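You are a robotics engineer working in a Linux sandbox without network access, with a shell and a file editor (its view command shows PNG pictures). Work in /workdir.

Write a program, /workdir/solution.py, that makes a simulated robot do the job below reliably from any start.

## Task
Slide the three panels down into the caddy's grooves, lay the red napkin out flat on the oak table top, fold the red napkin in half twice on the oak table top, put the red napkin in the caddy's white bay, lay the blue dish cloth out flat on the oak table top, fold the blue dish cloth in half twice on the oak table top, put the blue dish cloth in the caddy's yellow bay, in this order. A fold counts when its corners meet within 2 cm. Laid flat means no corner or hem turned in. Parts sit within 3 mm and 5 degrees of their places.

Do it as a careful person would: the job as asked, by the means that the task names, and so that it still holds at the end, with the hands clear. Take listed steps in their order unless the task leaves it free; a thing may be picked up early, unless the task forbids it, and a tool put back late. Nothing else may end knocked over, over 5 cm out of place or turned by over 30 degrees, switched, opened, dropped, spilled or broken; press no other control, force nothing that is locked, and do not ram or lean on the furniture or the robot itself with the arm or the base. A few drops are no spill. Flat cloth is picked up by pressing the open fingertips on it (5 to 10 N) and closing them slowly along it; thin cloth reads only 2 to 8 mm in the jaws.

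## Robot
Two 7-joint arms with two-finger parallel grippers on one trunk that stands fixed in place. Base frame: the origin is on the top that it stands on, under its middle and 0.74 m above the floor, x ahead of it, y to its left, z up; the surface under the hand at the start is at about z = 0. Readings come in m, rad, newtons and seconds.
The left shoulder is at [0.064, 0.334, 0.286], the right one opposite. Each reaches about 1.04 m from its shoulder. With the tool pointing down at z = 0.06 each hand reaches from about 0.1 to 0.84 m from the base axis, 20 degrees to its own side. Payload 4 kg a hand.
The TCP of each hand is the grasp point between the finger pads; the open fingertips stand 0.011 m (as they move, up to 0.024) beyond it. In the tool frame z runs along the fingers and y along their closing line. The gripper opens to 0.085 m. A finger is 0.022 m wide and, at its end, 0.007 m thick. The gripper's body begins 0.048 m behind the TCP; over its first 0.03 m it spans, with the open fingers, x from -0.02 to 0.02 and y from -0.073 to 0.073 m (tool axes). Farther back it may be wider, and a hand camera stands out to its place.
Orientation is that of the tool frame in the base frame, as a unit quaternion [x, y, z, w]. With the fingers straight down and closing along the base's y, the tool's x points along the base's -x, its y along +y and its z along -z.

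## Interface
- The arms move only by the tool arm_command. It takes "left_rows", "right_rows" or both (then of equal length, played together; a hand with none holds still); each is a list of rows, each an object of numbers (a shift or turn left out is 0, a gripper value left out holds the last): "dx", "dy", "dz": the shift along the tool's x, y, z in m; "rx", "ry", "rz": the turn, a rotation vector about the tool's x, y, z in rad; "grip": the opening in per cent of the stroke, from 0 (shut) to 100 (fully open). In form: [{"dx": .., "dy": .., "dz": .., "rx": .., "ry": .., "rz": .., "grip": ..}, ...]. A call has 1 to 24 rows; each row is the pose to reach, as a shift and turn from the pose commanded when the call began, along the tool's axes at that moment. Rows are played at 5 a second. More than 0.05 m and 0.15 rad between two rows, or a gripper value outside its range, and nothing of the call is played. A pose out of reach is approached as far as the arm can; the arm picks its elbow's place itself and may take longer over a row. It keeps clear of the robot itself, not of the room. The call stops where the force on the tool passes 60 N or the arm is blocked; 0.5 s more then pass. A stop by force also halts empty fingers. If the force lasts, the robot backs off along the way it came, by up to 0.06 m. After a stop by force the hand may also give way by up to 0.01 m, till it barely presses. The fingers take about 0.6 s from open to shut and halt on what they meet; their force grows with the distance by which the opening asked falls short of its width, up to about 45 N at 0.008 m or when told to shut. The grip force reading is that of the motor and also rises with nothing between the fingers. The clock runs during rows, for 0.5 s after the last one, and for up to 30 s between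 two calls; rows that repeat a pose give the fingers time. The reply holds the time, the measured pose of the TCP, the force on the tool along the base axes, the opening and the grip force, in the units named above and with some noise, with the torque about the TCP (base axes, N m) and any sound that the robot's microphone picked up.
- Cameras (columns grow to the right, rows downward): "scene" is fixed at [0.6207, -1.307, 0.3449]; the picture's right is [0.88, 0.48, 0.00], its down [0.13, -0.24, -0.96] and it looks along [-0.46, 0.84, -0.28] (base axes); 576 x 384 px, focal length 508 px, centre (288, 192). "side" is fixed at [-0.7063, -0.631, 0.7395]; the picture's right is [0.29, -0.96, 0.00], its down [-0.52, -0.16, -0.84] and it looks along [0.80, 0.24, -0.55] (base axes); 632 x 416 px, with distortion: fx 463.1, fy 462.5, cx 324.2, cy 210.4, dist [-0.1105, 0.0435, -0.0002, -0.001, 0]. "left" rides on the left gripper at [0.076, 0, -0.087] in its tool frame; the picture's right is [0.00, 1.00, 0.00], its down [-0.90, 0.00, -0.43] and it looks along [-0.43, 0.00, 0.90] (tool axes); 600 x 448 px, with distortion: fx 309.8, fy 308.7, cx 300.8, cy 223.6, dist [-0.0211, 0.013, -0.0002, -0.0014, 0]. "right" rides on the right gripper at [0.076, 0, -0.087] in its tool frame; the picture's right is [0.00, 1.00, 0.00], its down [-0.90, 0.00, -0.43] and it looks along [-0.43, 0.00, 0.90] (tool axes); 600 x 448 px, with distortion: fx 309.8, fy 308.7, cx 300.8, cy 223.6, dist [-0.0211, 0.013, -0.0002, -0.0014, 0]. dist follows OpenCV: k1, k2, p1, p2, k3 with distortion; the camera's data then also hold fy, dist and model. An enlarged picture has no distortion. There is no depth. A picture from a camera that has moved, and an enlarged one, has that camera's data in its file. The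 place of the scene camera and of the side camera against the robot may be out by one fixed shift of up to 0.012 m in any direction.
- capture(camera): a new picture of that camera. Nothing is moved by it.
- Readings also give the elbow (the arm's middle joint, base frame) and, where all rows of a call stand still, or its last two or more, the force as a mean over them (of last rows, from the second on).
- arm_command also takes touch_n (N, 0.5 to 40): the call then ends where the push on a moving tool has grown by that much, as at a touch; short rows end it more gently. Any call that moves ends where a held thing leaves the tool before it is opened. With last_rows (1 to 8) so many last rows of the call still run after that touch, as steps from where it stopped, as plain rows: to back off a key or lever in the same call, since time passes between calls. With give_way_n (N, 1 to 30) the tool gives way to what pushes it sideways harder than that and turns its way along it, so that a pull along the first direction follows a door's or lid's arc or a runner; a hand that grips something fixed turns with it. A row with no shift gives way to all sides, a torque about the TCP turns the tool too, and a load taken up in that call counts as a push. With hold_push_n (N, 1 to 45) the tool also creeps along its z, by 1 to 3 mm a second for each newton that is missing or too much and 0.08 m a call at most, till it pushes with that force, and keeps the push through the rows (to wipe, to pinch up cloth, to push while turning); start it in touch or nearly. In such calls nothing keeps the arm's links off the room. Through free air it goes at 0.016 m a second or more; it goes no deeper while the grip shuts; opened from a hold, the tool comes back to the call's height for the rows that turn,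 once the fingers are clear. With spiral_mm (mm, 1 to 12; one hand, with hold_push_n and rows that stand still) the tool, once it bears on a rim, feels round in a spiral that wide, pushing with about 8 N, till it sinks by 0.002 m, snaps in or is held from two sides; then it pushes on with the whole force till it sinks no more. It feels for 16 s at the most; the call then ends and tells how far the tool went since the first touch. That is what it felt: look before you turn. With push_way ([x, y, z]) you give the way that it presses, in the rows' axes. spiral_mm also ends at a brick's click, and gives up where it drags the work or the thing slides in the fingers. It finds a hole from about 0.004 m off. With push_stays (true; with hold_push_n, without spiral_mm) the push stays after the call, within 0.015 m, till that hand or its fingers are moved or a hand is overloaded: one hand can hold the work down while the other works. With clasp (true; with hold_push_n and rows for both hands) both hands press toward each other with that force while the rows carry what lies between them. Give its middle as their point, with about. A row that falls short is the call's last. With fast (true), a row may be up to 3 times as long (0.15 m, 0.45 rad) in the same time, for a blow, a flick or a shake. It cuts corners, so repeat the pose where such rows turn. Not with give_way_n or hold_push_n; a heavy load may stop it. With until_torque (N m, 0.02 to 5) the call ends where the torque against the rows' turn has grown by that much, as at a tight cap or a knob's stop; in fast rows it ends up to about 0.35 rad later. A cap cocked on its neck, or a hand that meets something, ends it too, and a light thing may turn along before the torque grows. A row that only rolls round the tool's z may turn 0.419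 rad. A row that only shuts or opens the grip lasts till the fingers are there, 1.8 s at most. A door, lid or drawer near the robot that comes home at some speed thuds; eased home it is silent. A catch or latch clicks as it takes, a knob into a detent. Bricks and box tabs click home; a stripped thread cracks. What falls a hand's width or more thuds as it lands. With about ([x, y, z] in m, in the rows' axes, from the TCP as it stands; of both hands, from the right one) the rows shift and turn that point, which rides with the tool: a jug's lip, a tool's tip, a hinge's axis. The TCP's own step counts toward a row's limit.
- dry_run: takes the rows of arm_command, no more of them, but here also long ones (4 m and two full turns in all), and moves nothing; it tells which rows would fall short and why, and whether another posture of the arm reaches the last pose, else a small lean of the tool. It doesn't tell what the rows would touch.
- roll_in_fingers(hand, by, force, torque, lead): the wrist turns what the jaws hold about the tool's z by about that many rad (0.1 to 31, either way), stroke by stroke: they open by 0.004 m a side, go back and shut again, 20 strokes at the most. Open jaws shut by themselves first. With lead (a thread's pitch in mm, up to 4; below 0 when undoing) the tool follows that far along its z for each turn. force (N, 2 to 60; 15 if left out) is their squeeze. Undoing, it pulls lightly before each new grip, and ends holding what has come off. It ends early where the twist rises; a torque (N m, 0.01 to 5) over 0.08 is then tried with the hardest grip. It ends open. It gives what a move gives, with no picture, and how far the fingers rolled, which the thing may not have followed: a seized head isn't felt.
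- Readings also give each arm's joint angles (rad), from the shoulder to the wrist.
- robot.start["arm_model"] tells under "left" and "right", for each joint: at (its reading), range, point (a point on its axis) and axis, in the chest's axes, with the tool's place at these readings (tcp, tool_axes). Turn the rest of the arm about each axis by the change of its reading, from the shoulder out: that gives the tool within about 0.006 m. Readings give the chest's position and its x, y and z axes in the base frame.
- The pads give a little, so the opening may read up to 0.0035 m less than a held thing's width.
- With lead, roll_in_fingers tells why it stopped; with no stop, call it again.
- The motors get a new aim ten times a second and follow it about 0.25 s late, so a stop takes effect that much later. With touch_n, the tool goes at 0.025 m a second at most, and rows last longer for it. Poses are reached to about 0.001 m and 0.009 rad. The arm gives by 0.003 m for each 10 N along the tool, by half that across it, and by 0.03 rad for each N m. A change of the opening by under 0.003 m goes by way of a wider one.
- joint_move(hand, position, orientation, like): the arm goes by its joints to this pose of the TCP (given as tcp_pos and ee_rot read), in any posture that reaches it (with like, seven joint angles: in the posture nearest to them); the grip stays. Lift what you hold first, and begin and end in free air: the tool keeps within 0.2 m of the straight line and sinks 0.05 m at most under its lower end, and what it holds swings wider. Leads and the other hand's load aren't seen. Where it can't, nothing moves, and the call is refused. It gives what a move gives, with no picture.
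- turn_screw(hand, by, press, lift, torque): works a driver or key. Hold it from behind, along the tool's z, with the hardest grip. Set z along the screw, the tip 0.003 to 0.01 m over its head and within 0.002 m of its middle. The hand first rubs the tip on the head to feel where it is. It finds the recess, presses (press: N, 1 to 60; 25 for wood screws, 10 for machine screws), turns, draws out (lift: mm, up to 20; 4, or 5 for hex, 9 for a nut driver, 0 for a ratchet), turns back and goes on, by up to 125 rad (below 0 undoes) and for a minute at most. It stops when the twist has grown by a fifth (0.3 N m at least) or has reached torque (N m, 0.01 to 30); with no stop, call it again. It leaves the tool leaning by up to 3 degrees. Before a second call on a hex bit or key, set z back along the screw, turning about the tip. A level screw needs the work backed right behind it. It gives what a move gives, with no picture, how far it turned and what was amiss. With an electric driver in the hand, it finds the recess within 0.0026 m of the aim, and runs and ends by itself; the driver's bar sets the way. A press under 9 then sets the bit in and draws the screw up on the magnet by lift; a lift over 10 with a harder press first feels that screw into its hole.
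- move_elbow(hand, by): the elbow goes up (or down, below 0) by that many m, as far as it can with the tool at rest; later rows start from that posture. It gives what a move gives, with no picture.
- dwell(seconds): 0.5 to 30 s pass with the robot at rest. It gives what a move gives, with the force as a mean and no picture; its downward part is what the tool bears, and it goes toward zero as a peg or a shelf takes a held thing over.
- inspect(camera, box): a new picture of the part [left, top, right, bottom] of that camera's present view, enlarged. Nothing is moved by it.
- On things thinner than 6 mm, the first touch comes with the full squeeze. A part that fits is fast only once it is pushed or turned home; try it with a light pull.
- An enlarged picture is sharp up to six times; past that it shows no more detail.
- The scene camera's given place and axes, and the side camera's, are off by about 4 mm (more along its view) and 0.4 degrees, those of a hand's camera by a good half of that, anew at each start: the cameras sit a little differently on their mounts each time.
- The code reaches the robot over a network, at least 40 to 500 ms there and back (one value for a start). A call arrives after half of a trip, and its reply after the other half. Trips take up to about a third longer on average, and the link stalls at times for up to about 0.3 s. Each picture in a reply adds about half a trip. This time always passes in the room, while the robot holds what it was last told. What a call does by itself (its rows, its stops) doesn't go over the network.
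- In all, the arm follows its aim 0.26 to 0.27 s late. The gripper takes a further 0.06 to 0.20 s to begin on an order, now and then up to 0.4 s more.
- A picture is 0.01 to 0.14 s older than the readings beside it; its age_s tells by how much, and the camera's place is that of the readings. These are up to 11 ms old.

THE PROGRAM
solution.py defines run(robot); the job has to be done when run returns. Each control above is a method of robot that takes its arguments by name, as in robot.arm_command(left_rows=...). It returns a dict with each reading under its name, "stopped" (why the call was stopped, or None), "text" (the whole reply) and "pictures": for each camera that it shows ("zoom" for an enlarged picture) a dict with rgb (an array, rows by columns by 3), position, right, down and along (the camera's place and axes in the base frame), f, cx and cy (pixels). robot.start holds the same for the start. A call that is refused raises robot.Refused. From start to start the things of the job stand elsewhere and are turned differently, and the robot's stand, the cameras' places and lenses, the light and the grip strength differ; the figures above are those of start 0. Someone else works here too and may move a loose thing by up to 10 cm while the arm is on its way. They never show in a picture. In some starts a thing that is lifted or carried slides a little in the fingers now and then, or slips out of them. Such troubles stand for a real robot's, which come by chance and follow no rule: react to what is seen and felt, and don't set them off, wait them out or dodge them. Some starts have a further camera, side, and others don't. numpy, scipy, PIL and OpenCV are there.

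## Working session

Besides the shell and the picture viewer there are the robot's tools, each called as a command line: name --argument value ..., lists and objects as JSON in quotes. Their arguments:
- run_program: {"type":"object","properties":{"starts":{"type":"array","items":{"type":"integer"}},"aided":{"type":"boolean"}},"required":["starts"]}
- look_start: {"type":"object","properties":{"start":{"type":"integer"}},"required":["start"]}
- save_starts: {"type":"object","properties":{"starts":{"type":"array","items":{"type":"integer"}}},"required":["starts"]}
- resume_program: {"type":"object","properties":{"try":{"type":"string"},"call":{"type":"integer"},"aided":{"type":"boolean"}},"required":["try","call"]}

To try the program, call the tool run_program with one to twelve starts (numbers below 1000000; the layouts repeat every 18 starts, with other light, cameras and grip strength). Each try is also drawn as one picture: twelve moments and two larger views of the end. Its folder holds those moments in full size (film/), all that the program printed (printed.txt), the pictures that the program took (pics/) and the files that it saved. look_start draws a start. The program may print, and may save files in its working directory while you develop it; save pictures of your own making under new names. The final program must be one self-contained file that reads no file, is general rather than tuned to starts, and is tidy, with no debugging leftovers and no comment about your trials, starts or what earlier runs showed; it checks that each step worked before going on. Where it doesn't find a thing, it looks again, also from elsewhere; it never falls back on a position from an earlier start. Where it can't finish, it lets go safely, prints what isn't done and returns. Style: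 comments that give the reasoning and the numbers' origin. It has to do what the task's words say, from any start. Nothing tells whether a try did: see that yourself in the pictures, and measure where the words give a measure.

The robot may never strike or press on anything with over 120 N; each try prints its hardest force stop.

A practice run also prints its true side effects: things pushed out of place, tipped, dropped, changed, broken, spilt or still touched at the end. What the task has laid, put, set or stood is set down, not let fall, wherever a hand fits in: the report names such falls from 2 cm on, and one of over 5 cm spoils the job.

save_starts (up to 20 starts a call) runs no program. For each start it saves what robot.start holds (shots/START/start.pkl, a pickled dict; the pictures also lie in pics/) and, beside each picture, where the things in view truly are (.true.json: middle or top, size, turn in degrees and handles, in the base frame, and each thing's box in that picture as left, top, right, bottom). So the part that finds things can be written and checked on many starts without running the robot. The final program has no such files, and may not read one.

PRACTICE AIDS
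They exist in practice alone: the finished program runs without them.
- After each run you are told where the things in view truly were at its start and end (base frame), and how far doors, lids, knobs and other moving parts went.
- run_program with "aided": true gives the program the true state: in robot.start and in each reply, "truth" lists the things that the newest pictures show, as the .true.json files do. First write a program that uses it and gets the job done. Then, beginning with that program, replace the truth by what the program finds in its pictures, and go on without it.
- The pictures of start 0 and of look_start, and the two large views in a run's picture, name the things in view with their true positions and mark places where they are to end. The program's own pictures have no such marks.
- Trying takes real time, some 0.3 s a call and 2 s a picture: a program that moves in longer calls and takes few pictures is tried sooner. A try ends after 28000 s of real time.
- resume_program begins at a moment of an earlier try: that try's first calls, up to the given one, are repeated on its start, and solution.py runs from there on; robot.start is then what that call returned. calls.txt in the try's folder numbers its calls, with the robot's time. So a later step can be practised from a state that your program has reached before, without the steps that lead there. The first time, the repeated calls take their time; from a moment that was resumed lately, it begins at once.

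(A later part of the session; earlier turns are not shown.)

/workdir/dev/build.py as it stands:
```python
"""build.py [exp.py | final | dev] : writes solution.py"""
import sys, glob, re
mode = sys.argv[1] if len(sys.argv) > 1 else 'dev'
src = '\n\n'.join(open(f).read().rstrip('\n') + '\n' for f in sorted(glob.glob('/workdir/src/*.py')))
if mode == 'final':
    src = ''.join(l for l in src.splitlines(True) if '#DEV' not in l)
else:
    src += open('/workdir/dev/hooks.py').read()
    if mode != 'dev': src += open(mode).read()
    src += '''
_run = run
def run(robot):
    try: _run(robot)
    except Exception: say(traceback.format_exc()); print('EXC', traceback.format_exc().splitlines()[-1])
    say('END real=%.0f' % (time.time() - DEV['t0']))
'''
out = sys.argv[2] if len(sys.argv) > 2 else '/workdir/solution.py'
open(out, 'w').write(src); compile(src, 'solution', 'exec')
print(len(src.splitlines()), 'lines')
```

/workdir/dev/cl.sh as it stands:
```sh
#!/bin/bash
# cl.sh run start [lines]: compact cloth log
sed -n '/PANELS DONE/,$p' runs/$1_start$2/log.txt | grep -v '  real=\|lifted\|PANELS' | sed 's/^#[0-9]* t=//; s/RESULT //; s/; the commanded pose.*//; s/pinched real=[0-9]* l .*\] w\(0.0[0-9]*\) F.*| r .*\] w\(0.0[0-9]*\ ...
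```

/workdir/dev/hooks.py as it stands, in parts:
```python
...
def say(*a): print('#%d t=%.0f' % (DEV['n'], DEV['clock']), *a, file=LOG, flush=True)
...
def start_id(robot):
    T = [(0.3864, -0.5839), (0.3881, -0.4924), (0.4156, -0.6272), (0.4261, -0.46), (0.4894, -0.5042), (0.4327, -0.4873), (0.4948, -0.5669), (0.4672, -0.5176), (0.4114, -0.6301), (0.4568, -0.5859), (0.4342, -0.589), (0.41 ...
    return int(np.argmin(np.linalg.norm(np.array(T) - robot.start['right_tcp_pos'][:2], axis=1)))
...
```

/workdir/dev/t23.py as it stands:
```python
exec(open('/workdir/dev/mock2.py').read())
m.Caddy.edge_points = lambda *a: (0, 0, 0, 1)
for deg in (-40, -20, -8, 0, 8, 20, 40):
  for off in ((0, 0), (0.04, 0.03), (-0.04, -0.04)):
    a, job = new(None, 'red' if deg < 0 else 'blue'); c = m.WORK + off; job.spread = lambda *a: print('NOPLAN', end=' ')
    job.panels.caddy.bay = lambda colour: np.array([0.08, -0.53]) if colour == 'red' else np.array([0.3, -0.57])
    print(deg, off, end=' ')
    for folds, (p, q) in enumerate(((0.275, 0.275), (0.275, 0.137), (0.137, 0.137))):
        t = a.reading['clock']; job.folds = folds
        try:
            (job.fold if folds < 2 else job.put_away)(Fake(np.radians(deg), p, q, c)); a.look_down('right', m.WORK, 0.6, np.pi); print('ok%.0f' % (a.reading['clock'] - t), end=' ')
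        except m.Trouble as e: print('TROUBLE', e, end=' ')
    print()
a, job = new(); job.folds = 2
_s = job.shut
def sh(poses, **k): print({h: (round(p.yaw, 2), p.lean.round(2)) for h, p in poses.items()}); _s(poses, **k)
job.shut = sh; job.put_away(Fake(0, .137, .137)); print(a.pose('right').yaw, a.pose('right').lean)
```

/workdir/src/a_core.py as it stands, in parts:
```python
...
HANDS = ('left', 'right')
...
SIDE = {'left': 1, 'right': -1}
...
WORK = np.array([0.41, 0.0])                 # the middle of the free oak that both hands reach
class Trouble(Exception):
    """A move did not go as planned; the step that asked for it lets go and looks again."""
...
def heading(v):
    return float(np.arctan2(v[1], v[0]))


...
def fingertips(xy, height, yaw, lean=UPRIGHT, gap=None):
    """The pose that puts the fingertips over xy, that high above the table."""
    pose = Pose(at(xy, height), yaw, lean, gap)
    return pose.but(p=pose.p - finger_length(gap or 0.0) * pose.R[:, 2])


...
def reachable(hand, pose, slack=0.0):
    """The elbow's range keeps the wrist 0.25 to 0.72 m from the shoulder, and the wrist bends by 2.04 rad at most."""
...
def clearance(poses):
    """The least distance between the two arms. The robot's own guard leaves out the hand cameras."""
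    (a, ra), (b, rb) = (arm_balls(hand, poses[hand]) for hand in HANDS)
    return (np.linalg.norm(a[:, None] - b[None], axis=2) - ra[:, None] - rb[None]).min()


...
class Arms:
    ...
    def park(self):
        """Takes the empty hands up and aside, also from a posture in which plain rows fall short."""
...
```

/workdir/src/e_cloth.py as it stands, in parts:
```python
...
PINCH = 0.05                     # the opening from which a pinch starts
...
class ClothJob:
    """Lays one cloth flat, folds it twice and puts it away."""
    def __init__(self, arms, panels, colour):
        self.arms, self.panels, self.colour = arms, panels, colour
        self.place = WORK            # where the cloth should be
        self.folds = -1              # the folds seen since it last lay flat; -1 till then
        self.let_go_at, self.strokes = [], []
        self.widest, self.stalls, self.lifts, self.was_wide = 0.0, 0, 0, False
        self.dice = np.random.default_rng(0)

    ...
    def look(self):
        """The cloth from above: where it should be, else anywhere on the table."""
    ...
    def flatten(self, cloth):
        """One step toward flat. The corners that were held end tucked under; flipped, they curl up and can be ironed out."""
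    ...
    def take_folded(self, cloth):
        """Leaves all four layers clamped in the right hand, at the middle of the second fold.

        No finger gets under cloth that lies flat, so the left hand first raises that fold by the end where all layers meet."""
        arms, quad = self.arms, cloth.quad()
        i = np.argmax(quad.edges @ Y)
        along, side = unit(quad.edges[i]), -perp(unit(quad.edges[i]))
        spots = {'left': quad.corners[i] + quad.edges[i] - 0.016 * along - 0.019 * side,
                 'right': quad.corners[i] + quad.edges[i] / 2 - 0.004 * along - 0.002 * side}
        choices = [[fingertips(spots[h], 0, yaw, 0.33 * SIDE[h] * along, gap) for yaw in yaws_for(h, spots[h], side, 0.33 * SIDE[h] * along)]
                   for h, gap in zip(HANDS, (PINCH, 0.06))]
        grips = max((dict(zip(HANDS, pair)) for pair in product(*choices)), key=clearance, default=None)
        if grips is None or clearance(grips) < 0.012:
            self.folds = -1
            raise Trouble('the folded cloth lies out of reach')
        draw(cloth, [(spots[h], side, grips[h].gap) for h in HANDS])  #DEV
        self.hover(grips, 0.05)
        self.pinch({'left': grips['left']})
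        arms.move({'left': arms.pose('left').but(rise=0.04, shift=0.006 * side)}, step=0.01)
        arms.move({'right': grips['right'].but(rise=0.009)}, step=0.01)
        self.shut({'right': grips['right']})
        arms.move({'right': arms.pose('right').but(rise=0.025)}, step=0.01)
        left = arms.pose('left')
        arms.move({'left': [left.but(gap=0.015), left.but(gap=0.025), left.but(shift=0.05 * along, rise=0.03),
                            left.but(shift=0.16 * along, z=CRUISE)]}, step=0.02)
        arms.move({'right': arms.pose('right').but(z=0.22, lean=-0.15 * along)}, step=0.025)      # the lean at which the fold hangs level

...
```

```bash
cd /workdir; python3 - <<'E'
s=open('src/e_cloth.py').read()
a=s.index("        choices = [[fingertips(spots[h], 0, yaw, 0.33")
b=s.index("            self.folds = -1\n            raise Trouble('the folded cloth lies out of reach')")
s=s[:a]+"""        # The wrists lean apart, and the cameras face away from each other.
        grips = {h: fingertips(spots[h], 0, heading(along) + np.pi * (h == 'left'), 0.33 * SIDE[h] * along, gap) for h, gap in zip(HANDS, (PINCH, 0.06))}
        if not all(reachable(h, grips[h]) for h in HANDS) or clearance(grips) < 0.012:
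"""+s[b:]
open('src/e_cloth.py','w').write(s)
E
python3 dev/build.py dev; python3 dev/t23.py | tail -12; P=$(ls runs/021_start60/p0*.pkl | grep -v 'look\|zhover'); W=0.002 PRE="$(cat dev/pre.txt)
Caddy.edge_points = lambda *a: (0, 0, 0, 1)" python3 dev/mock.py 6 $P > /tmp/mock_out.txt; grep -v 'pinched\|lifted' /tmp/mock/log.txt | cut -c1-150; grep -c . /tmp/mock_out.txt; grep 'REACH\|LOW\|J7\|EXC\|Stopped\|job is' /tmp/mock_out.txt | sort | uniq -c
```

```text
1787 lines
8 (0, 0) ok33 ok31 ok42 
8 (0.04, 0.03) ok34 ok31 ok42 
8 (-0.04, -0.04) ok33 ok31 ok42 
20 (0, 0) ok32 ok31 ok41 
20 (0.04, 0.03) ok33 ok32 ok41 
20 (-0.04, -0.04) ok32 ok31 ok41 
40 (0, 0) ok23 NOPLAN ok2 ok42 
40 (0.04, 0.03) ok23 ok32 ok42 
40 (-0.04, -0.04) ok22 NOPLAN ok2 TROUBLE the folded cloth lies out of reach 
{'left': (4.71, array([0.  , 0.33]))}
{'right': (1.57, array([-0.  , -0.33]))}
3.2415926535897936 [ 0.19118066 -0.40292674]
#0 t=0 PANELS DONE
#7 t=14 RESULT 002_red folds -1 A214 
#18 t=38 RESULT 003_reddrag folds -1 A422 
#31 t=73 RESULT 004_redspreadB folds -1 A728 s 269 264 271 276 m 20 4 2 3 b 24 8 12 9 g2
#44 t=106 RESULT 005_redflipB folds -1 A737 s 274 274 269 276 m 17 12 15 5 b 24 13 15 10 g2
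#62 t=147 RESULT 006_redplough folds -1 A739 s 272 273 273 272 m 5 11 17 6 b 21 11 15 10 g3
#70 t=162 RESULT 007_reddraw folds -1 A742 s 273 273 273 272 m 6 11 16 4 b 21 10 16 8 g3
#78 t=180 RESULT 008_redplough folds -1 A747 s 272 275 275 271 m 5 11 6 5 b 19 12 14 8 g3
#86 t=197 RESULT 009_reddraw folds 0 A748 s 272 274 276 272 m 5 10 4 5 b 19 12 11 9 g3
#99 t=232 RESULT 011_redfold1 folds 1 A381 s 278 139 277 136 m 8 6 -0 1 b 16 11 6 8 g2
#115 t=263 RESULT 014_redfold2 folds 2 A190 s 138 133 139 140 m 2 3 -0 5 b 8 9 8 10 g2
#130 t=292 hover 1
#131 t=296 in bay real=12 l [0.4, 0.24, 0.3] w0.0850 F[0.4, 0.9, -0.4] j-0.1 | r [0.116, -0.599, 0.044] w0.0020 F[0.6, -0.1, 0.5] j0.6
#136 t=303 BAY extent 82 sides 131 137 middle [-0.006, -0.002]
#136 t=303 STEP DONE
#149 t=322 RESULT 023_blue folds -1 A275 
#160 t=348 RESULT 024_bluedrag folds -1 A274 
#171 t=372 RESULT 025_bluespreadB folds -1 A613 
#183 t=402 RESULT 026_bluespreadB folds -1 A766 s 276 274 275 281 m 2 -0 7 15 b 9 6 9 28 g1
#195 t=433 RESULT 027_blueflipA folds -1 A696 s 263 278 245 275 m 12 2 11 5 b 10 7 15 8 g2
#218 t=485 RESULT 028_bluehems folds -1 A697 s 259 277 246 277 m 11 1 9 7 b 13 7 15 9 g2
#226 t=502 RESULT 029_blueplough folds -1 A696 s 260 279 244 276 m 11 2 10 7 b 13 8 13 8 g2
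#238 t=533 RESULT 030_blueflipA folds -1 A727 s 267 290 284 260 m 3 11 19 40 b 9 10 8 45 g16
#252 t=567 RESULT 031_blueplough folds -1 A774 s 276 278 281 281 m 5 11 7 14 b 9 10 8 20 g10
#265 t=593 RESULT 032_bluedraw folds -1 A773 s 275 276 282 281 m 5 10 7 15 b 8 30 9 17 g12
#278 t=619 RESULT 033_blueplough folds -1 A780 s 277 277 282 281 m 6 11 7 7 b 9 11 9 11 g14
#290 t=647 RESULT 034_blueflipA folds -1 A720 s 261 274 263 274 m 3 7 3 10 b 9 21 7 27 g2
#303 t=672 RESULT 035_blueplough folds -1 A729 s 273 272 258 275 m 4 5 1 5 b 11 11 7 14 g2
#315 t=703 RESULT 036_blueflipB folds -1 A749 s 271 267 277 281 m 8 -0 16 8 b 13 9 26 10 g2
#323 t=721 RESULT 037_blueplough folds -1 A762 s 274 274 276 279 m 7 2 8 7 b 13 9 22 9 g2
#331 t=738 RESULT 038_bluedraw folds 0 A763 s 274 274 275 280 m 7 2 3 6 b 13 10 12 7 g2
#344 t=773 RESULT 040_bluefold1 folds 1 A400 s 280 140 283 142 m 6 5 1 2 b 12 13 9 7 g1
#360 t=805 RESULT 043_bluefold2 folds 2 A197 s 145 137 136 142 m 5 2 1 5 b 9 11 9 11 g2
#375 t=833 hover 1
#376 t=837 in bay real=32 l [0.4, 0.24, 0.3] w0.0850 F[0.4, 0.9, -0.4] j-0.1 | r [0.31, -0.579, 0.044] w0.0020 F[0.6, -0.1, 0.5] j0.6
74
      3 LOW left [0.259 0.09  0.011]
      1 LOW left [0.259 0.09  0.012]
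      1 LOW left [0.262 0.088 0.014]
      1 LOW left [0.265 0.087 0.016]
      3 LOW left [0.265 0.112 0.013]
      1 LOW left [0.265 0.112 0.014]
      1 LOW left [0.268 0.113 0.016]
      1 LOW left [0.475 0.127 0.016]
      3 LOW left [0.478 0.128 0.013]
      1 LOW left [0.478 0.128 0.014]
```

```bash
cd /workdir; cat > dev/exp18.py <<'E'
_main = run
def run(robot):
    DEV['limit'] = 4000; jobs = []
    init = ClothJob.__init__
    def keep_job(self, *a): init(self, *a); jobs.append(self)
    ClothJob.__init__ = keep_job
    _main(robot)
    if time.time() - DEV['t0'] < 2800 and jobs[1].place is not WORK:
        job = jobs[start_id(robot) % 2]; say('FORCED REDO', job.colour)
        try:
            job.folds = -1; job.flatten(job.look()); job.run(); say('REDO DONE')
        except (GiveUp, Trouble) as e: say('REDO', repr(e))
        job.arms.park()
E
python3 dev/build.py dev/exp18.py; P=$(ls runs/021_start60/p0*.pkl | grep -v 'look\|zhover'); W=0.006 PRE="$(cat dev/pre.txt)
Caddy.edge_points = lambda *a: (0, 0, 0, 1)" python3 dev/mock.py 6 $P runs/021_start60/p054_bluebay.pkl runs/021_start60/p025_redbay.pkl runs/021_start60/p025_redbay.pkl runs/021_start60/p025_redbay.pkl runs/021_start60/p010_reddrag.pkl  > /tmp/mock_out.txt; grep -v 'pinched\|lifted' /tmp/mock/log.txt | cut -c1-150 | tail -12; grep TROUBLE /tmp/mock/log.txt; grep 'REACH\|J7\|EXC\|Stopped\|job is' /tmp/mock_out.txt | sort | uniq -c
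```

```text
1800 lines
#331 t=735 RESULT 037_blueplough folds -1 A762 s 274 274 276 279 m 7 2 8 7 b 13 9 22 9 g2
#339 t=752 RESULT 038_bluedraw folds 0 A763 s 274 274 275 280 m 7 2 3 6 b 13 10 12 7 g2
#352 t=787 RESULT 040_bluefold1 folds 1 A400 s 280 140 283 142 m 6 5 1 2 b 12 13 9 7 g1
#368 t=819 RESULT 043_bluefold2 folds 2 A197 s 145 137 136 142 m 5 2 1 5 b 9 11 9 11 g2
#383 t=847 hover 1
#384 t=852 in bay real=33 l [0.4, 0.24, 0.3] w0.0850 F[0.4, 0.9, -0.4] j-0.1 | r [0.31, -0.579, 0.044] w0.0060 F[0.6, -0.1, 0.5] j0.6
#389 t=860 BAY extent 80 sides 135 138 middle [-0.017, 0.004]
#389 t=860 STEP DONE
#393 t=865 BAY extent 79 sides 130 140 middle [-0.006, -0.002]
#393 t=865 STEP DONE
#394 t=870 FORCED REDO red
#419 t=917 RESULT 056_red folds -1 A422 
      1 The job is done.
```

run_program --starts '[72,73,74,75,76,77,78,79,80,81,82,83]'

```text
start 72: the program ran to its end; ended at 575 s after 257 calls; force stops 1, the hardest at 66 N; side effects: linen napkin is still touched; picture: runs/023_start72/film.png
truly, at the start (base frame, m): linen caddy middle [0.188, -0.547, 0.02], turned -83.0 degrees; caddy panel middle [0.091, -0.759, 0.043], turned -19.0 degrees; caddy panel middle [0.076, -0.802, 0.043], turned -19.0 degrees; caddy panel middle [0.062, -0.846, 0.043], turned -19.0 degrees; red napkin middle [0.369, 0.272, 0.014]; oak table top top [0.33, -0.28, 0.0], turned 90.0 degrees; caddy's white bay top [0.092, -0.56, 0.008], turned -83.0 degrees; blue dish cloth middle [0.403, -0.829, 0.019]; caddy's yellow bay top [0.285, -0.535, 0.008], turned -83.0 degrees
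truly, at the end (base frame, m): linen caddy middle [0.186, -0.549, 0.02], turned -83.0 degrees; caddy panel middle [-0.008, -0.574, 0.041], turned -83.0 degrees; caddy panel middle [0.185, -0.548, 0.041], turned -83.0 degrees; caddy panel middle [0.379, -0.523, 0.041], turned -83.0 degrees; red napkin middle [0.401, -0.298, 0.104]; oak table top top [0.33, -0.28, 0.0], turned 90.0 degrees; caddy's white bay top [0.089, -0.561, 0.008], turned -83.0 degrees; blue dish cloth middle [0.403, -0.829, 0.019]; caddy's yellow bay top [0.282, -0.536, 0.008], turned -83.0 degrees
truly, parts that move: door lever turns from 0 (shut) to 40 (open) degrees: -0 at the start, -0 to -0 on the way, -0 at the end
Stopped, as same trouble. Not done: laying out, folding and putting away the red napkin; laying out, folding and putting away the blue dish cloth; making sure that the red napkin still lies folded in its bay.

start 73: the program ran to its end; ended at 1457 s after 574 calls; force stops 0; side effects: none; picture: runs/023_start73/film.png
truly, at the start (base frame, m): linen caddy middle [0.19, -0.547, 0.02], turned -84.0 degrees; caddy panel middle [0.091, -0.776, 0.043], turned 9.0 degrees; caddy panel middle [0.099, -0.821, 0.043], turned 9.0 degrees; caddy panel middle [0.106, -0.867, 0.043], turned 9.0 degrees; red napkin middle [0.362, 0.302, 0.015]; oak table top top [0.33, -0.28, 0.0], turned 90.0 degrees; caddy's white bay top [0.093, -0.557, 0.008], turned -84.0 degrees; blue dish cloth middle [0.375, -0.843, 0.019]; caddy's yellow bay top [0.287, -0.537, 0.008], turned -84.0 degrees
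truly, at the end (base frame, m): linen caddy middle [0.19, -0.551, 0.02], turned -85.0 degrees; caddy panel middle [-0.004, -0.569, 0.041], turned -84.0 degrees; caddy panel middle [0.19, -0.551, 0.041], turned -85.0 degrees; caddy panel middle [0.385, -0.533, 0.041], turned -84.0 degrees; red napkin middle [0.096, -0.563, 0.017]; oak table top top [0.33, -0.28, 0.0], turned 90.0 degrees; caddy's white bay top [0.093, -0.56, 0.008], turned -85.0 degrees; blue dish cloth middle [0.296, -0.552, 0.017]; caddy's yellow bay top [0.287, -0.541, 0.008], turned -85.0 degrees
truly, parts that move: door lever turns from 0 (shut) to 40 (open) degrees: -0 at the start, -0 to -0 on the way, -0 at the end
The job is done.

start 74: the program ran to its end; ended at 1646 s after 678 calls; force stops 0; side effects: none; picture: runs/023_start74/film.png
truly, at the start (base frame, m): linen caddy middle [0.203, -0.557, 0.02], turned -81.0 degrees; caddy panel middle [0.105, -0.768, 0.043], turned -2.0 degrees; caddy panel middle [0.104, -0.814, 0.043], turned -2.0 degrees; caddy panel middle [0.102, -0.86, 0.043], turned -2.0 degrees; red napkin middle [0.389, 0.311, 0.014]; oak table top top [0.33, -0.28, 0.0], turned 90.0 degrees; caddy's white bay top [0.106, -0.572, 0.008], turned -81.0 degrees; blue dish cloth middle [0.337, -0.821, 0.017]; caddy's yellow bay top [0.299, -0.543, 0.008], turned -81.0 degrees
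truly, at the end (base frame, m): linen caddy middle [0.201, -0.561, 0.02], turned -82.0 degrees; caddy panel middle [0.009, -0.59, 0.041], turned -82.0 degrees; caddy panel middle [0.201, -0.561, 0.041], turned -81.0 degrees; caddy panel middle [0.394, -0.532, 0.041], turned -81.0 degrees; red napkin middle [0.114, -0.592, 0.014]; oak table top top [0.33, -0.28, 0.0], turned 90.0 degrees; caddy's white bay top [0.105, -0.575, 0.008], turned -82.0 degrees; blue dish cloth middle [0.442, -0.009, 0.002]; caddy's yellow bay top [0.298, -0.547, 0.008], turned -82.0 degrees
truly, parts that move: door lever turns from 0 (shut) to 40 (open) degrees: -0 at the start, -0 to -0 on the way, -0 at the end
The job is done.

start 75: the program ran to its end; ended at 830 s after 332 calls; force stops 0; side effects: linen napkin is still touched; picture: runs/023_start75/film.png
truly, at the start (base frame, m): linen caddy middle [0.165, -0.546, 0.02], turned -90.0 degrees; caddy panel middle [0.07, -0.73, 0.043], turned 18.0 degrees; caddy panel middle [0.085, -0.774, 0.043], turned 18.0 degrees; caddy panel middle [0.099, -0.818, 0.043], turned 18.0 degrees; red napkin middle [0.329, 0.259, 0.014]; oak table top top [0.33, -0.23, 0.0], turned 90.0 degrees; caddy's white bay top [0.068, -0.547, 0.008], turned -90.0 degrees; blue dish cloth middle [0.364, -0.823, 0.017]; caddy's yellow bay top [0.263, -0.546, 0.008], turned -90.0 degrees
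truly, at the end (base frame, m): linen caddy middle [0.165, -0.548, 0.02], turned -89.0 degrees; caddy panel middle [-0.03, -0.549, 0.041], turned -90.0 degrees; caddy panel middle [0.165, -0.548, 0.041], turned -89.0 degrees; caddy panel middle [0.36, -0.546, 0.041], turned -90.0 degrees; red napkin middle [0.411, 0.21, 0.105]; oak table top top [0.33, -0.23, 0.0], turned 90.0 degrees; caddy's white bay top [0.068, -0.549, 0.008], turned -89.0 degrees; blue dish cloth middle [0.364, -0.823, 0.017]; caddy's yellow bay top [0.263, -0.547, 0.008], turned -89.0 degrees
Stopped, as same trouble. Not done: laying out, folding and putting away the red napkin; laying out, folding and putting away the blue dish cloth; making sure that the red napkin still lies folded in its bay.

start 76: the program ran to its end; ended at 1585 s after 594 calls; force stops 0; side effects: none; picture: runs/023_start76/film.png
truly, at the start (base frame, m): linen caddy middle [0.175, -0.535, 0.02], turned -83.0 degrees; caddy panel middle [0.088, -0.745, 0.043], turned -21.0 degrees; caddy panel middle [0.071, -0.788, 0.043], turned -21.0 degrees; caddy panel middle [0.055, -0.831, 0.043], turned -21.0 degrees; red napkin middle [0.37, 0.283, 0.018]; oak table top top [0.33, -0.28, 0.0], turned 90.0 degrees; caddy's white bay top [0.079, -0.548, 0.008], turned -83.0 degrees; blue dish cloth middle [0.343, -0.813, 0.019]; caddy's yellow bay top [0.272, -0.523, 0.008], turned -83.0 degrees
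truly, at the end (base frame, m): linen caddy middle [0.175, -0.538, 0.02], turned -83.0 degrees; caddy panel middle [-0.018, -0.562, 0.041], turned -83.0 degrees; caddy panel middle [0.175, -0.538, 0.041], turned -83.0 degrees; caddy panel middle [0.369, -0.514, 0.041], turned -83.0 degrees; red napkin middle [0.09, -0.569, 0.017]; oak table top top [0.33, -0.28, 0.0], turned 90.0 degrees; caddy's white bay top [0.079, -0.549, 0.008], turned -83.0 degrees; blue dish cloth middle [0.421, -0.001, 0.002]; caddy's yellow bay top [0.272, -0.526, 0.008], turned -83.0 degrees
truly, parts that move: white praline box front wall turns from 90 (shut) to 0 (open) degrees: -0 at the start, -0 to -0 on the way, -0 at the end; white praline box back wall turns from 90 (shut) to 0 (open) degrees: -0 at the start, -0 to -0 on the way, -0 at the end; white praline box inner wall turns from 90 (shut) to 0 (open) degrees: 0 at the start, 0 to 0 on the way, 0 at the end; white praline box right front ear turns from 90 (shut) to 0 (open) degrees: -0 at the start, -0 to -0 on the way, -0 at the end; white praline box right side turns from 90 (shut) to 0 (open) degrees: 0 at the start, 0 to 0 on the way, 0 at the end; door lever turns from 0 (shut) to 40 (open) degrees: -0 at the start, -0 to -0 on the way, -0 at the end; white praline box lid flap turns from 90 (shut) to 0 (open) degrees: 0 at the start, 0 to 0 on the way, 0 at the end; white praline box right lid wing turns from 90 (shut) to 0 (open) degrees: 0 at the start, 0 to 0 on the way, 0 at the end
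The job is done.

start 77: the program ran to its end; ended at 1153 s after 446 calls; force stops 0; side effects: none; picture: runs/023_start77/film.png
truly, at the start (base frame, m): linen caddy middle [0.186, -0.562, 0.02], turned -96.0 degrees; caddy panel middle [0.078, -0.748, 0.043], turned 7.0 degrees; caddy panel middle [0.084, -0.794, 0.043], turned 7.0 degrees; caddy panel middle [0.089, -0.84, 0.043], turned 7.0 degrees; red napkin middle [0.417, 0.29, 0.013]; oak table top top [0.33, -0.28, 0.0], turned 90.0 degrees; caddy's white bay top [0.09, -0.551, 0.008], turned -96.0 degrees; blue dish cloth middle [0.31, -0.805, 0.022]; caddy's yellow bay top [0.283, -0.573, 0.008], turned -96.0 degrees
truly, at the end (base frame, m): linen caddy middle [0.183, -0.568, 0.02], turned -96.0 degrees; caddy panel middle [-0.011, -0.549, 0.041], turned -96.0 degrees; caddy panel middle [0.183, -0.567, 0.041], turned -96.0 degrees; caddy panel middle [0.377, -0.587, 0.041], turned -95.0 degrees; red napkin middle [0.09, -0.565, 0.016]; oak table top top [0.33, -0.28, 0.0], turned 90.0 degrees; caddy's white bay top [0.086, -0.558, 0.008], turned -96.0 degrees; blue dish cloth middle [0.286, -0.581, 0.018]; caddy's yellow bay top [0.28, -0.577, 0.008], turned -96.0 degrees
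truly, parts that move: white praline box right front ear turns from 90 (shut) to 0 (open) degrees: -0 at the start, -0 to -0 on the way, -0 at the end; white praline box right side turns from 90 (shut) to 0 (open) degrees: 0 at the start, 0 to 0 on the way, 0 at the end; door lever turns from 0 (shut) to 40 (open) degrees: -0 at the start, -0 to -0 on the way, -0 at the end
The job is done.

start 78: the program ran to its end; ended at 1084 s after 421 calls; force stops 0; side effects: none; picture: runs/023_start78/film.png
truly, at the start (base frame, m): linen caddy middle [0.199, -0.524, 0.02], turned -83.0 degrees; caddy panel middle [0.097, -0.75, 0.043], turned -6.0 degrees; caddy panel middle [0.092, -0.795, 0.043], turned -6.0 degrees; caddy panel middle [0.087, -0.841, 0.043], turned -6.0 degrees; red napkin middle [0.336, 0.238, 0.016]; oak table top top [0.33, -0.28, 0.0], turned 90.0 degrees; caddy's white bay top [0.102, -0.536, 0.008], turned -83.0 degrees; blue dish cloth middle [0.331, -0.828, 0.02]; caddy's yellow bay top [0.295, -0.512, 0.008], turned -83.0 degrees
truly, at the end (base frame, m): linen caddy middle [0.195, -0.526, 0.02], turned -83.0 degrees; caddy panel middle [0.001, -0.549, 0.041], turned -83.0 degrees; caddy panel middle [0.195, -0.526, 0.041], turned -83.0 degrees; caddy panel middle [0.388, -0.503, 0.041], turned -83.0 degrees; red napkin middle [0.1, -0.54, 0.018]; oak table top top [0.33, -0.28, 0.0], turned 90.0 degrees; caddy's white bay top [0.098, -0.538, 0.008], turned -83.0 degrees; blue dish cloth middle [0.292, -0.522, 0.018]; caddy's yellow bay top [0.292, -0.514, 0.008], turned -83.0 degrees
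truly, parts that move: door lever turns from 0 (shut) to 40 (open) degrees: -0 at the start, -0 to -0 on the way, -0 at the end
The job is done.

start 79: the program ran to its end; ended at 1601 s after 641 calls; force stops 0; side effects: none; picture: runs/023_start79/film.png
truly, at the start (base frame, m): linen caddy middle [0.2, -0.545, 0.02], turned -90.0 degrees; caddy panel middle [0.069, -0.743, 0.043], turned 7.0 degrees; caddy panel middle [0.075, -0.789, 0.043], turned 7.0 degrees; caddy panel middle [0.081, -0.834, 0.043], turned 7.0 degrees; red napkin middle [0.372, 0.271, 0.013]; oak table top top [0.33, -0.28, 0.0], turned 90.0 degrees; caddy's white bay top [0.103, -0.544, 0.008], turned -90.0 degrees; blue dish cloth middle [0.347, -0.847, 0.022]; caddy's yellow bay top [0.298, -0.545, 0.008], turned -90.0 degrees
truly, at the end (base frame, m): linen caddy middle [0.203, -0.547, 0.02], turned -90.0 degrees; caddy panel middle [0.007, -0.548, 0.041], turned -90.0 degrees; caddy panel middle [0.202, -0.547, 0.041], turned -90.0 degrees; caddy panel middle [0.398, -0.546, 0.041], turned -90.0 degrees; red napkin middle [0.112, -0.553, 0.017]; oak table top top [0.33, -0.28, 0.0], turned 90.0 degrees; caddy's white bay top [0.105, -0.547, 0.008], turned -90.0 degrees; blue dish cloth middle [0.427, 0.015, 0.002]; caddy's yellow bay top [0.3, -0.546, 0.008], turned -90.0 degrees
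truly, parts that move: white praline box front wall turns from 90 (shut) to 0 (open) degrees: -0 at the start, -0 to -0 on the way, -0 at the end; white praline box inner wall turns from 90 (shut) to 0 (open) degrees: 0 at the start, 0 to 0 on the way, 0 at the end; white praline box right front ear turns from 90 (shut) to 0 (open) degrees: -0 at the start, -0 to -0 on the way, -0 at the end; white praline box wall top turns from 90 (shut) to 0 (open) degrees: -0 at the start, -0 to -0 on the way, -0 at the end; white praline box right side turns from 90 (shut) to 0 (open) degrees: 0 at the start, 0 to 0 on the way, 0 at the end; door lever turns from 0 (shut) to 40 (open) degrees: -0 at the start, -0 to -0 on the way, -0 at the end; white praline box lid flap turns from 90 (shut) to 0 (open) degrees: 0 at the start, 0 to 0 on the way, 0 at the end
The job is done.

start 80: the program ran to its end; ended at 1659 s after 672 calls; force stops 0; side effects: none; picture: runs/023_start80/film.png
truly, at the start (base frame, m): linen caddy middle [0.185, -0.554, 0.02], turned -88.0 degrees; caddy panel middle [0.076, -0.759, 0.043], turned 9.0 degrees; caddy panel middle [0.083, -0.804, 0.043], turned 9.0 degrees; caddy panel middle [0.091, -0.85, 0.043], turned 9.0 degrees; red napkin middle [0.336, 0.287, 0.014]; oak table top top [0.33, -0.28, 0.0], turned 90.0 degrees; caddy's white bay top [0.088, -0.558, 0.008], turned -88.0 degrees; blue dish cloth middle [0.361, -0.831, 0.015]; caddy's yellow bay top [0.283, -0.55, 0.008], turned -88.0 degrees
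truly, at the end (base frame, m): linen caddy middle [0.184, -0.555, 0.02], turned -88.0 degrees; caddy panel middle [-0.011, -0.563, 0.041], turned -88.0 degrees; caddy panel middle [0.184, -0.555, 0.041], turned -87.0 degrees; caddy panel middle [0.379, -0.547, 0.041], turned -88.0 degrees; red napkin middle [0.09, -0.571, 0.015]; oak table top top [0.33, -0.28, 0.0], turned 90.0 degrees; caddy's white bay top [0.087, -0.559, 0.008], turned -88.0 degrees; blue dish cloth middle [0.285, -0.568, 0.018]; caddy's yellow bay top [0.281, -0.551, 0.008], turned -88.0 degrees
truly, parts that move: door lever turns from 0 (shut) to 40 (open) degrees: -0 at the start, -0 to -0 on the way, -0 at the end
The job is done.

start 81: the program ran to its end; ended at 1309 s after 504 calls; force stops 0; side effects: none; picture: runs/023_start81/film.png
truly, at the start (base frame, m): linen caddy middle [0.174, -0.564, 0.02], turned -86.0 degrees; caddy panel middle [0.054, -0.779, 0.043], turned 1.0 degrees; caddy panel middle [0.055, -0.825, 0.043], turned 1.0 degrees; caddy panel middle [0.056, -0.871, 0.043], turned 1.0 degrees; red napkin middle [0.415, 0.24, 0.015]; oak table top top [0.33, -0.28, 0.0], turned 90.0 degrees; caddy's white bay top [0.076, -0.571, 0.008], turned -86.0 degrees; blue dish cloth middle [0.315, -0.844, 0.018]; caddy's yellow bay top [0.271, -0.557, 0.008], turned -86.0 degrees
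truly, at the end (base frame, m): linen caddy middle [0.182, -0.565, 0.02], turned -85.0 degrees; caddy panel middle [-0.012, -0.581, 0.041], turned -86.0 degrees; caddy panel middle [0.182, -0.566, 0.041], turned -86.0 degrees; caddy panel middle [0.376, -0.549, 0.041], turned -85.0 degrees; red napkin middle [0.092, -0.576, 0.015]; oak table top top [0.33, -0.28, 0.0], turned 90.0 degrees; caddy's white bay top [0.085, -0.573, 0.008], turned -85.0 degrees; blue dish cloth middle [0.283, -0.561, 0.017]; caddy's yellow bay top [0.28, -0.557, 0.008], turned -85.0 degrees
truly, parts that move: door lever turns from 0 (shut) to 40 (open) degrees: -0 at the start, -0 to -0 on the way, -0 at the end
The job is done.

start 82: the program ran to its end; ended at 1434 s after 541 calls; force stops 0; side effects: none; picture: runs/023_start82/film.png
truly, at the start (base frame, m): linen caddy middle [0.192, -0.543, 0.02], turned -89.0 degrees; caddy panel middle [0.09, -0.777, 0.043], turned -13.0 degrees; caddy panel middle [0.08, -0.822, 0.043], turned -13.0 degrees; caddy panel middle [0.069, -0.867, 0.043], turned -13.0 degrees; red napkin middle [0.359, 0.245, 0.013]; oak table top top [0.33, -0.28, 0.0], turned 90.0 degrees; caddy's white bay top [0.095, -0.545, 0.008], turned -89.0 degrees; blue dish cloth middle [0.346, -0.815, 0.021]; caddy's yellow bay top [0.29, -0.542, 0.008], turned -89.0 degrees
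truly, at the end (base frame, m): linen caddy middle [0.185, -0.545, 0.02], turned -89.0 degrees; caddy panel middle [-0.009, -0.548, 0.041], turned -89.0 degrees; caddy panel middle [0.185, -0.544, 0.041], turned -89.0 degrees; caddy panel middle [0.38, -0.542, 0.041], turned -89.0 degrees; red napkin middle [0.08, -0.577, 0.014]; oak table top top [0.33, -0.28, 0.0], turned 90.0 degrees; caddy's white bay top [0.088, -0.546, 0.008], turned -89.0 degrees; blue dish cloth middle [0.287, -0.562, 0.02]; caddy's yellow bay top [0.283, -0.543, 0.008], turned -89.0 degrees
The job is done.

start 83: the program ran to its end; ended at 1774 s after 678 calls; force stops 0; side effects: none; picture: runs/023_start83/film.png
truly, at the start (base frame, m): linen caddy middle [0.185, -0.557, 0.02], turned -88.0 degrees; caddy panel middle [0.09, -0.786, 0.043], turned -18.0 degrees; caddy panel middle [0.076, -0.83, 0.043], turned -18.0 degrees; caddy panel middle [0.062, -0.874, 0.043], turned -18.0 degrees; red napkin middle [0.364, 0.288, 0.015]; oak table top top [0.33, -0.28, 0.0], turned 90.0 degrees; caddy's white bay top [0.087, -0.561, 0.008], turned -88.0 degrees; blue dish cloth middle [0.39, -0.848, 0.019]; caddy's yellow bay top [0.282, -0.554, 0.008], turned -88.0 degrees
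truly, at the end (base frame, m): linen caddy middle [0.18, -0.56, 0.02], turned -90.0 degrees; caddy panel middle [-0.015, -0.561, 0.041], turned -90.0 degrees; caddy panel middle [0.18, -0.56, 0.041], turned -90.0 degrees; caddy panel middle [0.375, -0.559, 0.041], turned -90.0 degrees; red napkin middle [0.415, -0.051, 0.009]; oak table top top [0.33, -0.28, 0.0], turned 90.0 degrees; caddy's white bay top [0.083, -0.56, 0.008], turned -90.0 degrees; blue dish cloth middle [0.39, -0.848, 0.019]; caddy's yellow bay top [0.278, -0.559, 0.008], turned -90.0 degrees
truly, parts that move: door lever turns from 0 (shut) to 40 (open) degrees: -0 at the start, -0 to -0 on the way, -0 at the end
Stopped, as time. Not done: laying out, folding and putting away the red napkin; laying out, folding and putting away the blue dish cloth; making sure that the red napkin still lies folded in its bay.
```

```bash
cd /workdir; for s in 72 75; do echo == $s; bash dev/cl.sh 023 $s 60; done
```

```text
== 72
288 021_red f-1 A271 
312 022_reddrag f-1 A533  (.021)
331 TROUBLE a pinch missed (.022,.000)
341 023_redspreadB f-1 A560 
375 024_redspreadB f-1 A726 s 272 269 270 273 m 1 22 10 11 b 9 10 15 11 g2 (.018,.020)
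438 031_red f-1 A288  (.047,.027) (.020,.019)
447 ["left hand out of reach, approached as far as the arm can: row 13 (row 13: the arm would meet the robot's body; short by 0.01 m and 0.017 rad)"]
447 TROUBLE a hand fell short
487 ['right hand out of reach, approached as far as the arm can: row 16 (row 16: joint 6 at its end (1 is at the shoulder); short by 0.026 m and 0.07 rad)']
487 TROUBLE a hand fell short
524 ['right hand out of reach, approached as far as the arm can: row 16 (row 16: joint 6 at its end (1 is at the shoulder); short by 0.026 m and 0.07 rad)']
524 TROUBLE a hand fell short
560 ['right hand out of reach, approached as far as the arm can: row 16 (row 16: joint 6 at its end (1 is at the shoulder); short by 0.025 m and 0.07 rad)']
560 TROUBLE a hand fell short
575 END real=1443
== 75
166 009_red f-1 A239 
194 010_reddrag f-1 A294  (.023)
210 TROUBLE a pinch missed (.011,.000)
220 011_redspreadB f-1 A292 
266 012_redspreadB f-1 A563  (.022,.022)
303 013_redspreadB f-1 A705 s 269 269 260 269 m 1 13 12 22 b 7 19 14 50 g3 (.018,.017)
359 ['left hand out of reach, approached as far as the arm can: row 10 (row 10: joint 6 at its end (1 is at the shoulder); short by 0.023 m and 0.07 rad)'] (.015,.020)
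359 TROUBLE a hand fell short
403 022_red f-1 A281 
420 TROUBLE a pinch missed (.003)
458 028_red f-1 A167 
501 ['left hand out of reach, approached as far as the arm can: row 10 (row 10: joint 6 at its end (1 is at the shoulder); short by 0.028 m and 0.07 rad)'] (.078)
501 TROUBLE a hand fell short
545 037_red f-1 A125 
558 TROUBLE a pinch missed (.033,.000)
588 ['left hand out of reach, approached as far as the arm can: row 10 (row 10: joint 6 at its end (1 is at the shoulder); short by 0.022 m and 0.07 rad)']
588 TROUBLE a hand fell short
622 ['left hand out of reach, approached as far as the arm can: row 10 (row 10: joint 6 at its end (1 is at the shoulder); short by 0.026 m and 0.07 rad)']
622 TROUBLE a hand fell short
666 049_red f-1 A144 
734 055_red f-1 A143  (.074,.052) (.068,.015)
780 ['left hand out of reach, approached as far as the arm can: row 10 (row 10: joint 6 at its end (1 is at the shoulder); short by 0.026 m and 0.07 rad)'] (.108)
780 TROUBLE a hand fell short
814 ['left hand out of reach, approached as far as the arm can: row 10 (row 10: joint 6 at its end (1 is at the shoulder); short by 0.025 m and 0.07 rad)']
814 TROUBLE a hand fell short
830 END real=2836
```

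```bash
cd /workdir; bash dev/cl.sh 023 83 120; grep -h 'BAY\|STEP DONE\|REDO\|END' runs/023_start*/log.txt | cut -d' ' -f2- | tr '\n' ';' | sed 's/END real=[0-9]*;/&\n/g'
```

```text
322 UNTWIST left [1.452, -0.367, 0.461, 1.497, 0.344, 1.852, -0.895]
326 UNTWISTED [0.483, -0.283, -0.03, 1.485, 0.094, 1.768, -0.489]
326 018_red f-1 A244 
354 019_reddrag f-1 A487  (.025)
397 020_redspreadB f-1 A654 s 256 277 262 249 m 36 23 5 12 b 22 26 9 12 g2 (.023,.034)
434 021_redspreadA f-1 A719 s 271 278 270 267 m 5 38 12 7 b 10 24 13 14 g2 (.013,.036)
470 022_redflipA f-1 A730 s 268 267 276 279 m 21 -4 20 11 b 9 6 30 11 g2 (.018,.017)
510 023_redplough f-1 A741 s 271 270 274 276 m 10 -1 22 10 b 27 7 31 11 g3
539 024_reddraw f-1 A748 s 271 270 275 277 m 5 -1 14 10 b 17 8 7 11 g2
557 025_redplough f0 A753 s 271 270 275 278 m 5 -2 1 10 b 20 7 8 10 g3
596 027_redfold1 f1 A387 s 280 138 276 138 m 7 2 1 1 b 18 10 10 9 g2 (.018,.019)
652 031_redfold2 f-1 A197 s 155 133 137 142 m 19 4 2 4 b 17 10 8 10 g5 (.040,.601) (.041,.049)
683 033_redspreadA f-1 A249  (.048)
715 034_reddrag f-1 A253  (.038)
740 TROUBLE a corner has slipped (.018,.020)
764 035_redspreadB f-1 A334 s 97 278 142 324 m -4 19 22 41 b 12 17 26 65 g22
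800 036_redspreadA f-1 A341  (.019,.052) (.019,.016)
842 037_redspreadA f-1 A639  (.108,.050) (.018,.023)
882 038_redspreadB f-1 A716 s 267 267 271 275 m 13 15 15 9 b 24 10 9 15 g2 (.019,.022)
918 039_redflipB f-1 A651 s 242 272 237 273 m 2 10 9 16 b 10 19 12 43 g2 (.022,.024)
992 040_redhems f-1 A734 s 275 274 269 272 m 8 4 9 24 b 13 8 13 20 g2
1010 041_redplough f-1 A746 s 276 274 271 276 m 8 5 9 19 b 13 11 11 17 g3
1027 042_reddraw f-1 A746 s 278 274 270 275 m 6 5 9 16 b 9 11 13 21 g2
1044 043_redplough f-1 A734 s 279 276 266 268 m 7 6 10 18 b 12 13 11 29 g2
1060 044_reddraw f-1 A747 s 276 273 272 276 m 9 5 9 21 b 13 11 11 54 g5
1098 045_redflipB f-1 A737 s 274 273 271 275 m 8 17 7 20 b 11 10 10 12 g2 (.026,.030)
1125 046_redplough f0 A751 s 272 271 276 277 m 8 5 8 3 b 10 13 11 10 g3
1161 048_redfold1 f1 A384 s 278 137 275 139 m 7 8 1 -1 b 11 11 7 7 g2 (.020,.021)
1215 052_redfold2 f-1 A196 s 138 130 139 162 m 7 3 -2 20 b 12 11 9 7 g2 (.045,.603) (.025,.055)
1242 054_redspreadA f-1 A387  (.019)
1273 055_reddrag f-1 A306  (.021)
1312 056_redspreadA f-1 A298  (.018,.020)
1353 057_redspreadB f-1 A709 s 274 268 260 270 m 17 16 4 5 b 11 14 12 10 g2 (.021,.088) (.021,.069)
1403 058_redflipA f-1 A680  (.033,.018)
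1442 059_redspreadB f-1 A716 s 280 273 259 270 m 19 3 28 9 b 13 8 28 15 g2 (.019,.022)
1480 060_redflipB f-1 A674  (.023,.027)
1519 061_redspreadA f-1 A713 s 269 272 276 267 m 19 9 19 8 b 11 11 15 10 g4 (.018,.046) (.018,.014)
1556 062_redflipB f-1 A720 s 266 275 271 269 m 7 14 4 17 b 13 10 10 11 g3 (.033,.016)
1583 063_redplough f-1 A739 s 269 274 274 274 m 6 8 5 12 b 8 9 11 15 g3
1600 064_reddraw f0 A744 s 270 271 276 276 m 7 7 4 5 b 10 9 9 10 g2
1634 066_redfold1 f1 A371 s 268 133 273 140 m 8 8 -2 0 b 14 11 7 11 g3 (.019,.020)
1678 UNTWIST right [0.138, -0.428, 0.581, 1.833, 0.412, 1.587, -1.136] (.054,.606) (.015,.053)
1682 UNTWISTED [-0.885, -0.298, 0.019, 1.82, 0.127, 1.456, -0.67]
1690 070_redfold2 f-1 A212 s 156 143 128 186 m 28 9 0 16 b 10 11 20 10 g13
1700 TROUBLE a pinch missed (.000)
1710 072_redspreadA f-1 A211 s 143 142 133 185 m 20 8 2 18 b 9 11 19 9 g12
1740 073_reddrag f-1 A207 s 147 136 141 177 m 18 9 0 24 b 9 10 19 9 g15 (.044)
1768 074_redspreadB f-1 A319 s 128 262 122 276 m 5 24 16 16 b 8 41 13 11 g18 (.018)
1774 END real=4076
t=575 END real=1443;
t=552 BAY extent 69 sides 127 137 middle [0.001, -0.002];t=552 STEP DONE;t=821 BAY extent 88 sides 135 147 middle [0.012, -0.017];t=821 STEP DONE;t=827 BAY extent 69 sides 137 127 middle [0.001, -0.002];t=827 STEP DONE;t=832 FORCED REDO blue;t=1454 BAY extent 81 sides 144 138 middle [0.008, -0.016];t=1454 REDO DONE;t=1457 END real=3687;
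t=538 BAY extent 75 sides 137 125 middle [0.006, -0.012];t=538 STEP DONE;t=900 BAY extent 82 sides 133 144 middle [-0.006, -0.012];t=900 STEP DONE;t=905 BAY extent 75 sides 137 126 middle [0.006, -0.012];t=905 STEP DONE;t=910 FORCED REDO blue;t=1642 REDO GiveUp('time');t=1646 END real=4046;
t=830 END real=2836;
t=555 BAY extent 92 sides 128 137 middle [0.01, -0.018];t=555 STEP DONE;t=992 BAY extent 87 sides 135 141 middle [-0.002, -0.005];t=992 STEP DONE;t=999 BAY extent 92 sides 128 137 middle [0.01, -0.018];t=999 STEP DONE;t=1005 FORCED REDO blue;t=1581 REDO GiveUp('time');t=1585 END real=4015;
t=498 BAY extent 78 sides 147 138 middle [-0.004, -0.002];t=498 STEP DONE;t=791 BAY extent 76 sides 139 136 middle [0.003, -0.011];t=791 STEP DONE;t=796 BAY extent 78 sides 147 138 middle [-0.004, -0.002];t=796 STEP DONE;t=802 FORCED REDO red;t=1147 BAY extent 72 sides 130 135 middle [0.002, -0.006];t=1147 REDO DONE;t=1153 END real=3318;
t=470 BAY extent 77 sides 135 137 middle [-0.0, -0.0];t=470 STEP DONE;t=1072 BAY extent 74 sides 142 134 middle [0.002, -0.016];t=1072 STEP DONE;t=1078 BAY extent 77 sides 136 136 middle [-0.001, -0.001];t=1078 STEP DONE;t=1084 END real=3011;
t=528 BAY extent 75 sides 142 139 middle [0.002, -0.003];t=528 STEP DONE;t=914 BAY extent 71 sides 140 128 middle [0.007, -0.007];t=914 STEP DONE;t=920 BAY extent 75 sides 142 139 middle [0.002, -0.002];t=920 STEP DONE;t=926 FORCED REDO blue;t=1432 BAY extent 82 sides 151 104 middle [0.008, -0.004];t=1597 REDO GiveUp('time');t=1601 END real=4037;
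t=624 BAY extent 87 sides 138 132 middle [0.007, -0.013];t=624 STEP DONE;t=940 BAY extent 81 sides 131 148 middle [-0.006, -0.008];t=940 STEP DONE;t=946 BAY extent 87 sides 138 131 middle [0.007, -0.013];t=946 STEP DONE;t=952 FORCED REDO blue;t=1656 BAY extent 94 sides 145 137 middle [0.005, -0.025];t=1656 REDO DONE;t=1659 END real=4174;
t=843 BAY extent 84 sides 136 153 middle [0.005, -0.002];t=843 STEP DONE;t=1296 BAY extent 77 sides 133 139 middle [0.004, -0.008];t=1296 STEP DONE;t=1303 BAY extent 84 sides 137 153 middle [0.005, -0.002];t=1303 STEP DONE;t=1309 END real=3101;
t=622 BAY extent 85 sides 136 154 middle [0.0, -0.004];t=622 STEP DONE;t=1030 BAY extent 75 sides 135 135 middle [-0.001, -0.008];t=1030 STEP DONE;t=1036 BAY extent 84 sides 135 153 middle [0.0, -0.004];t=1036 STEP DONE;t=1042 FORCED REDO red;t=1428 BAY extent 101 sides 137 141 middle [-0.012, -0.033];t=1428 REDO DONE;t=1434 END real=3748;
t=1774 END real=4076;
```

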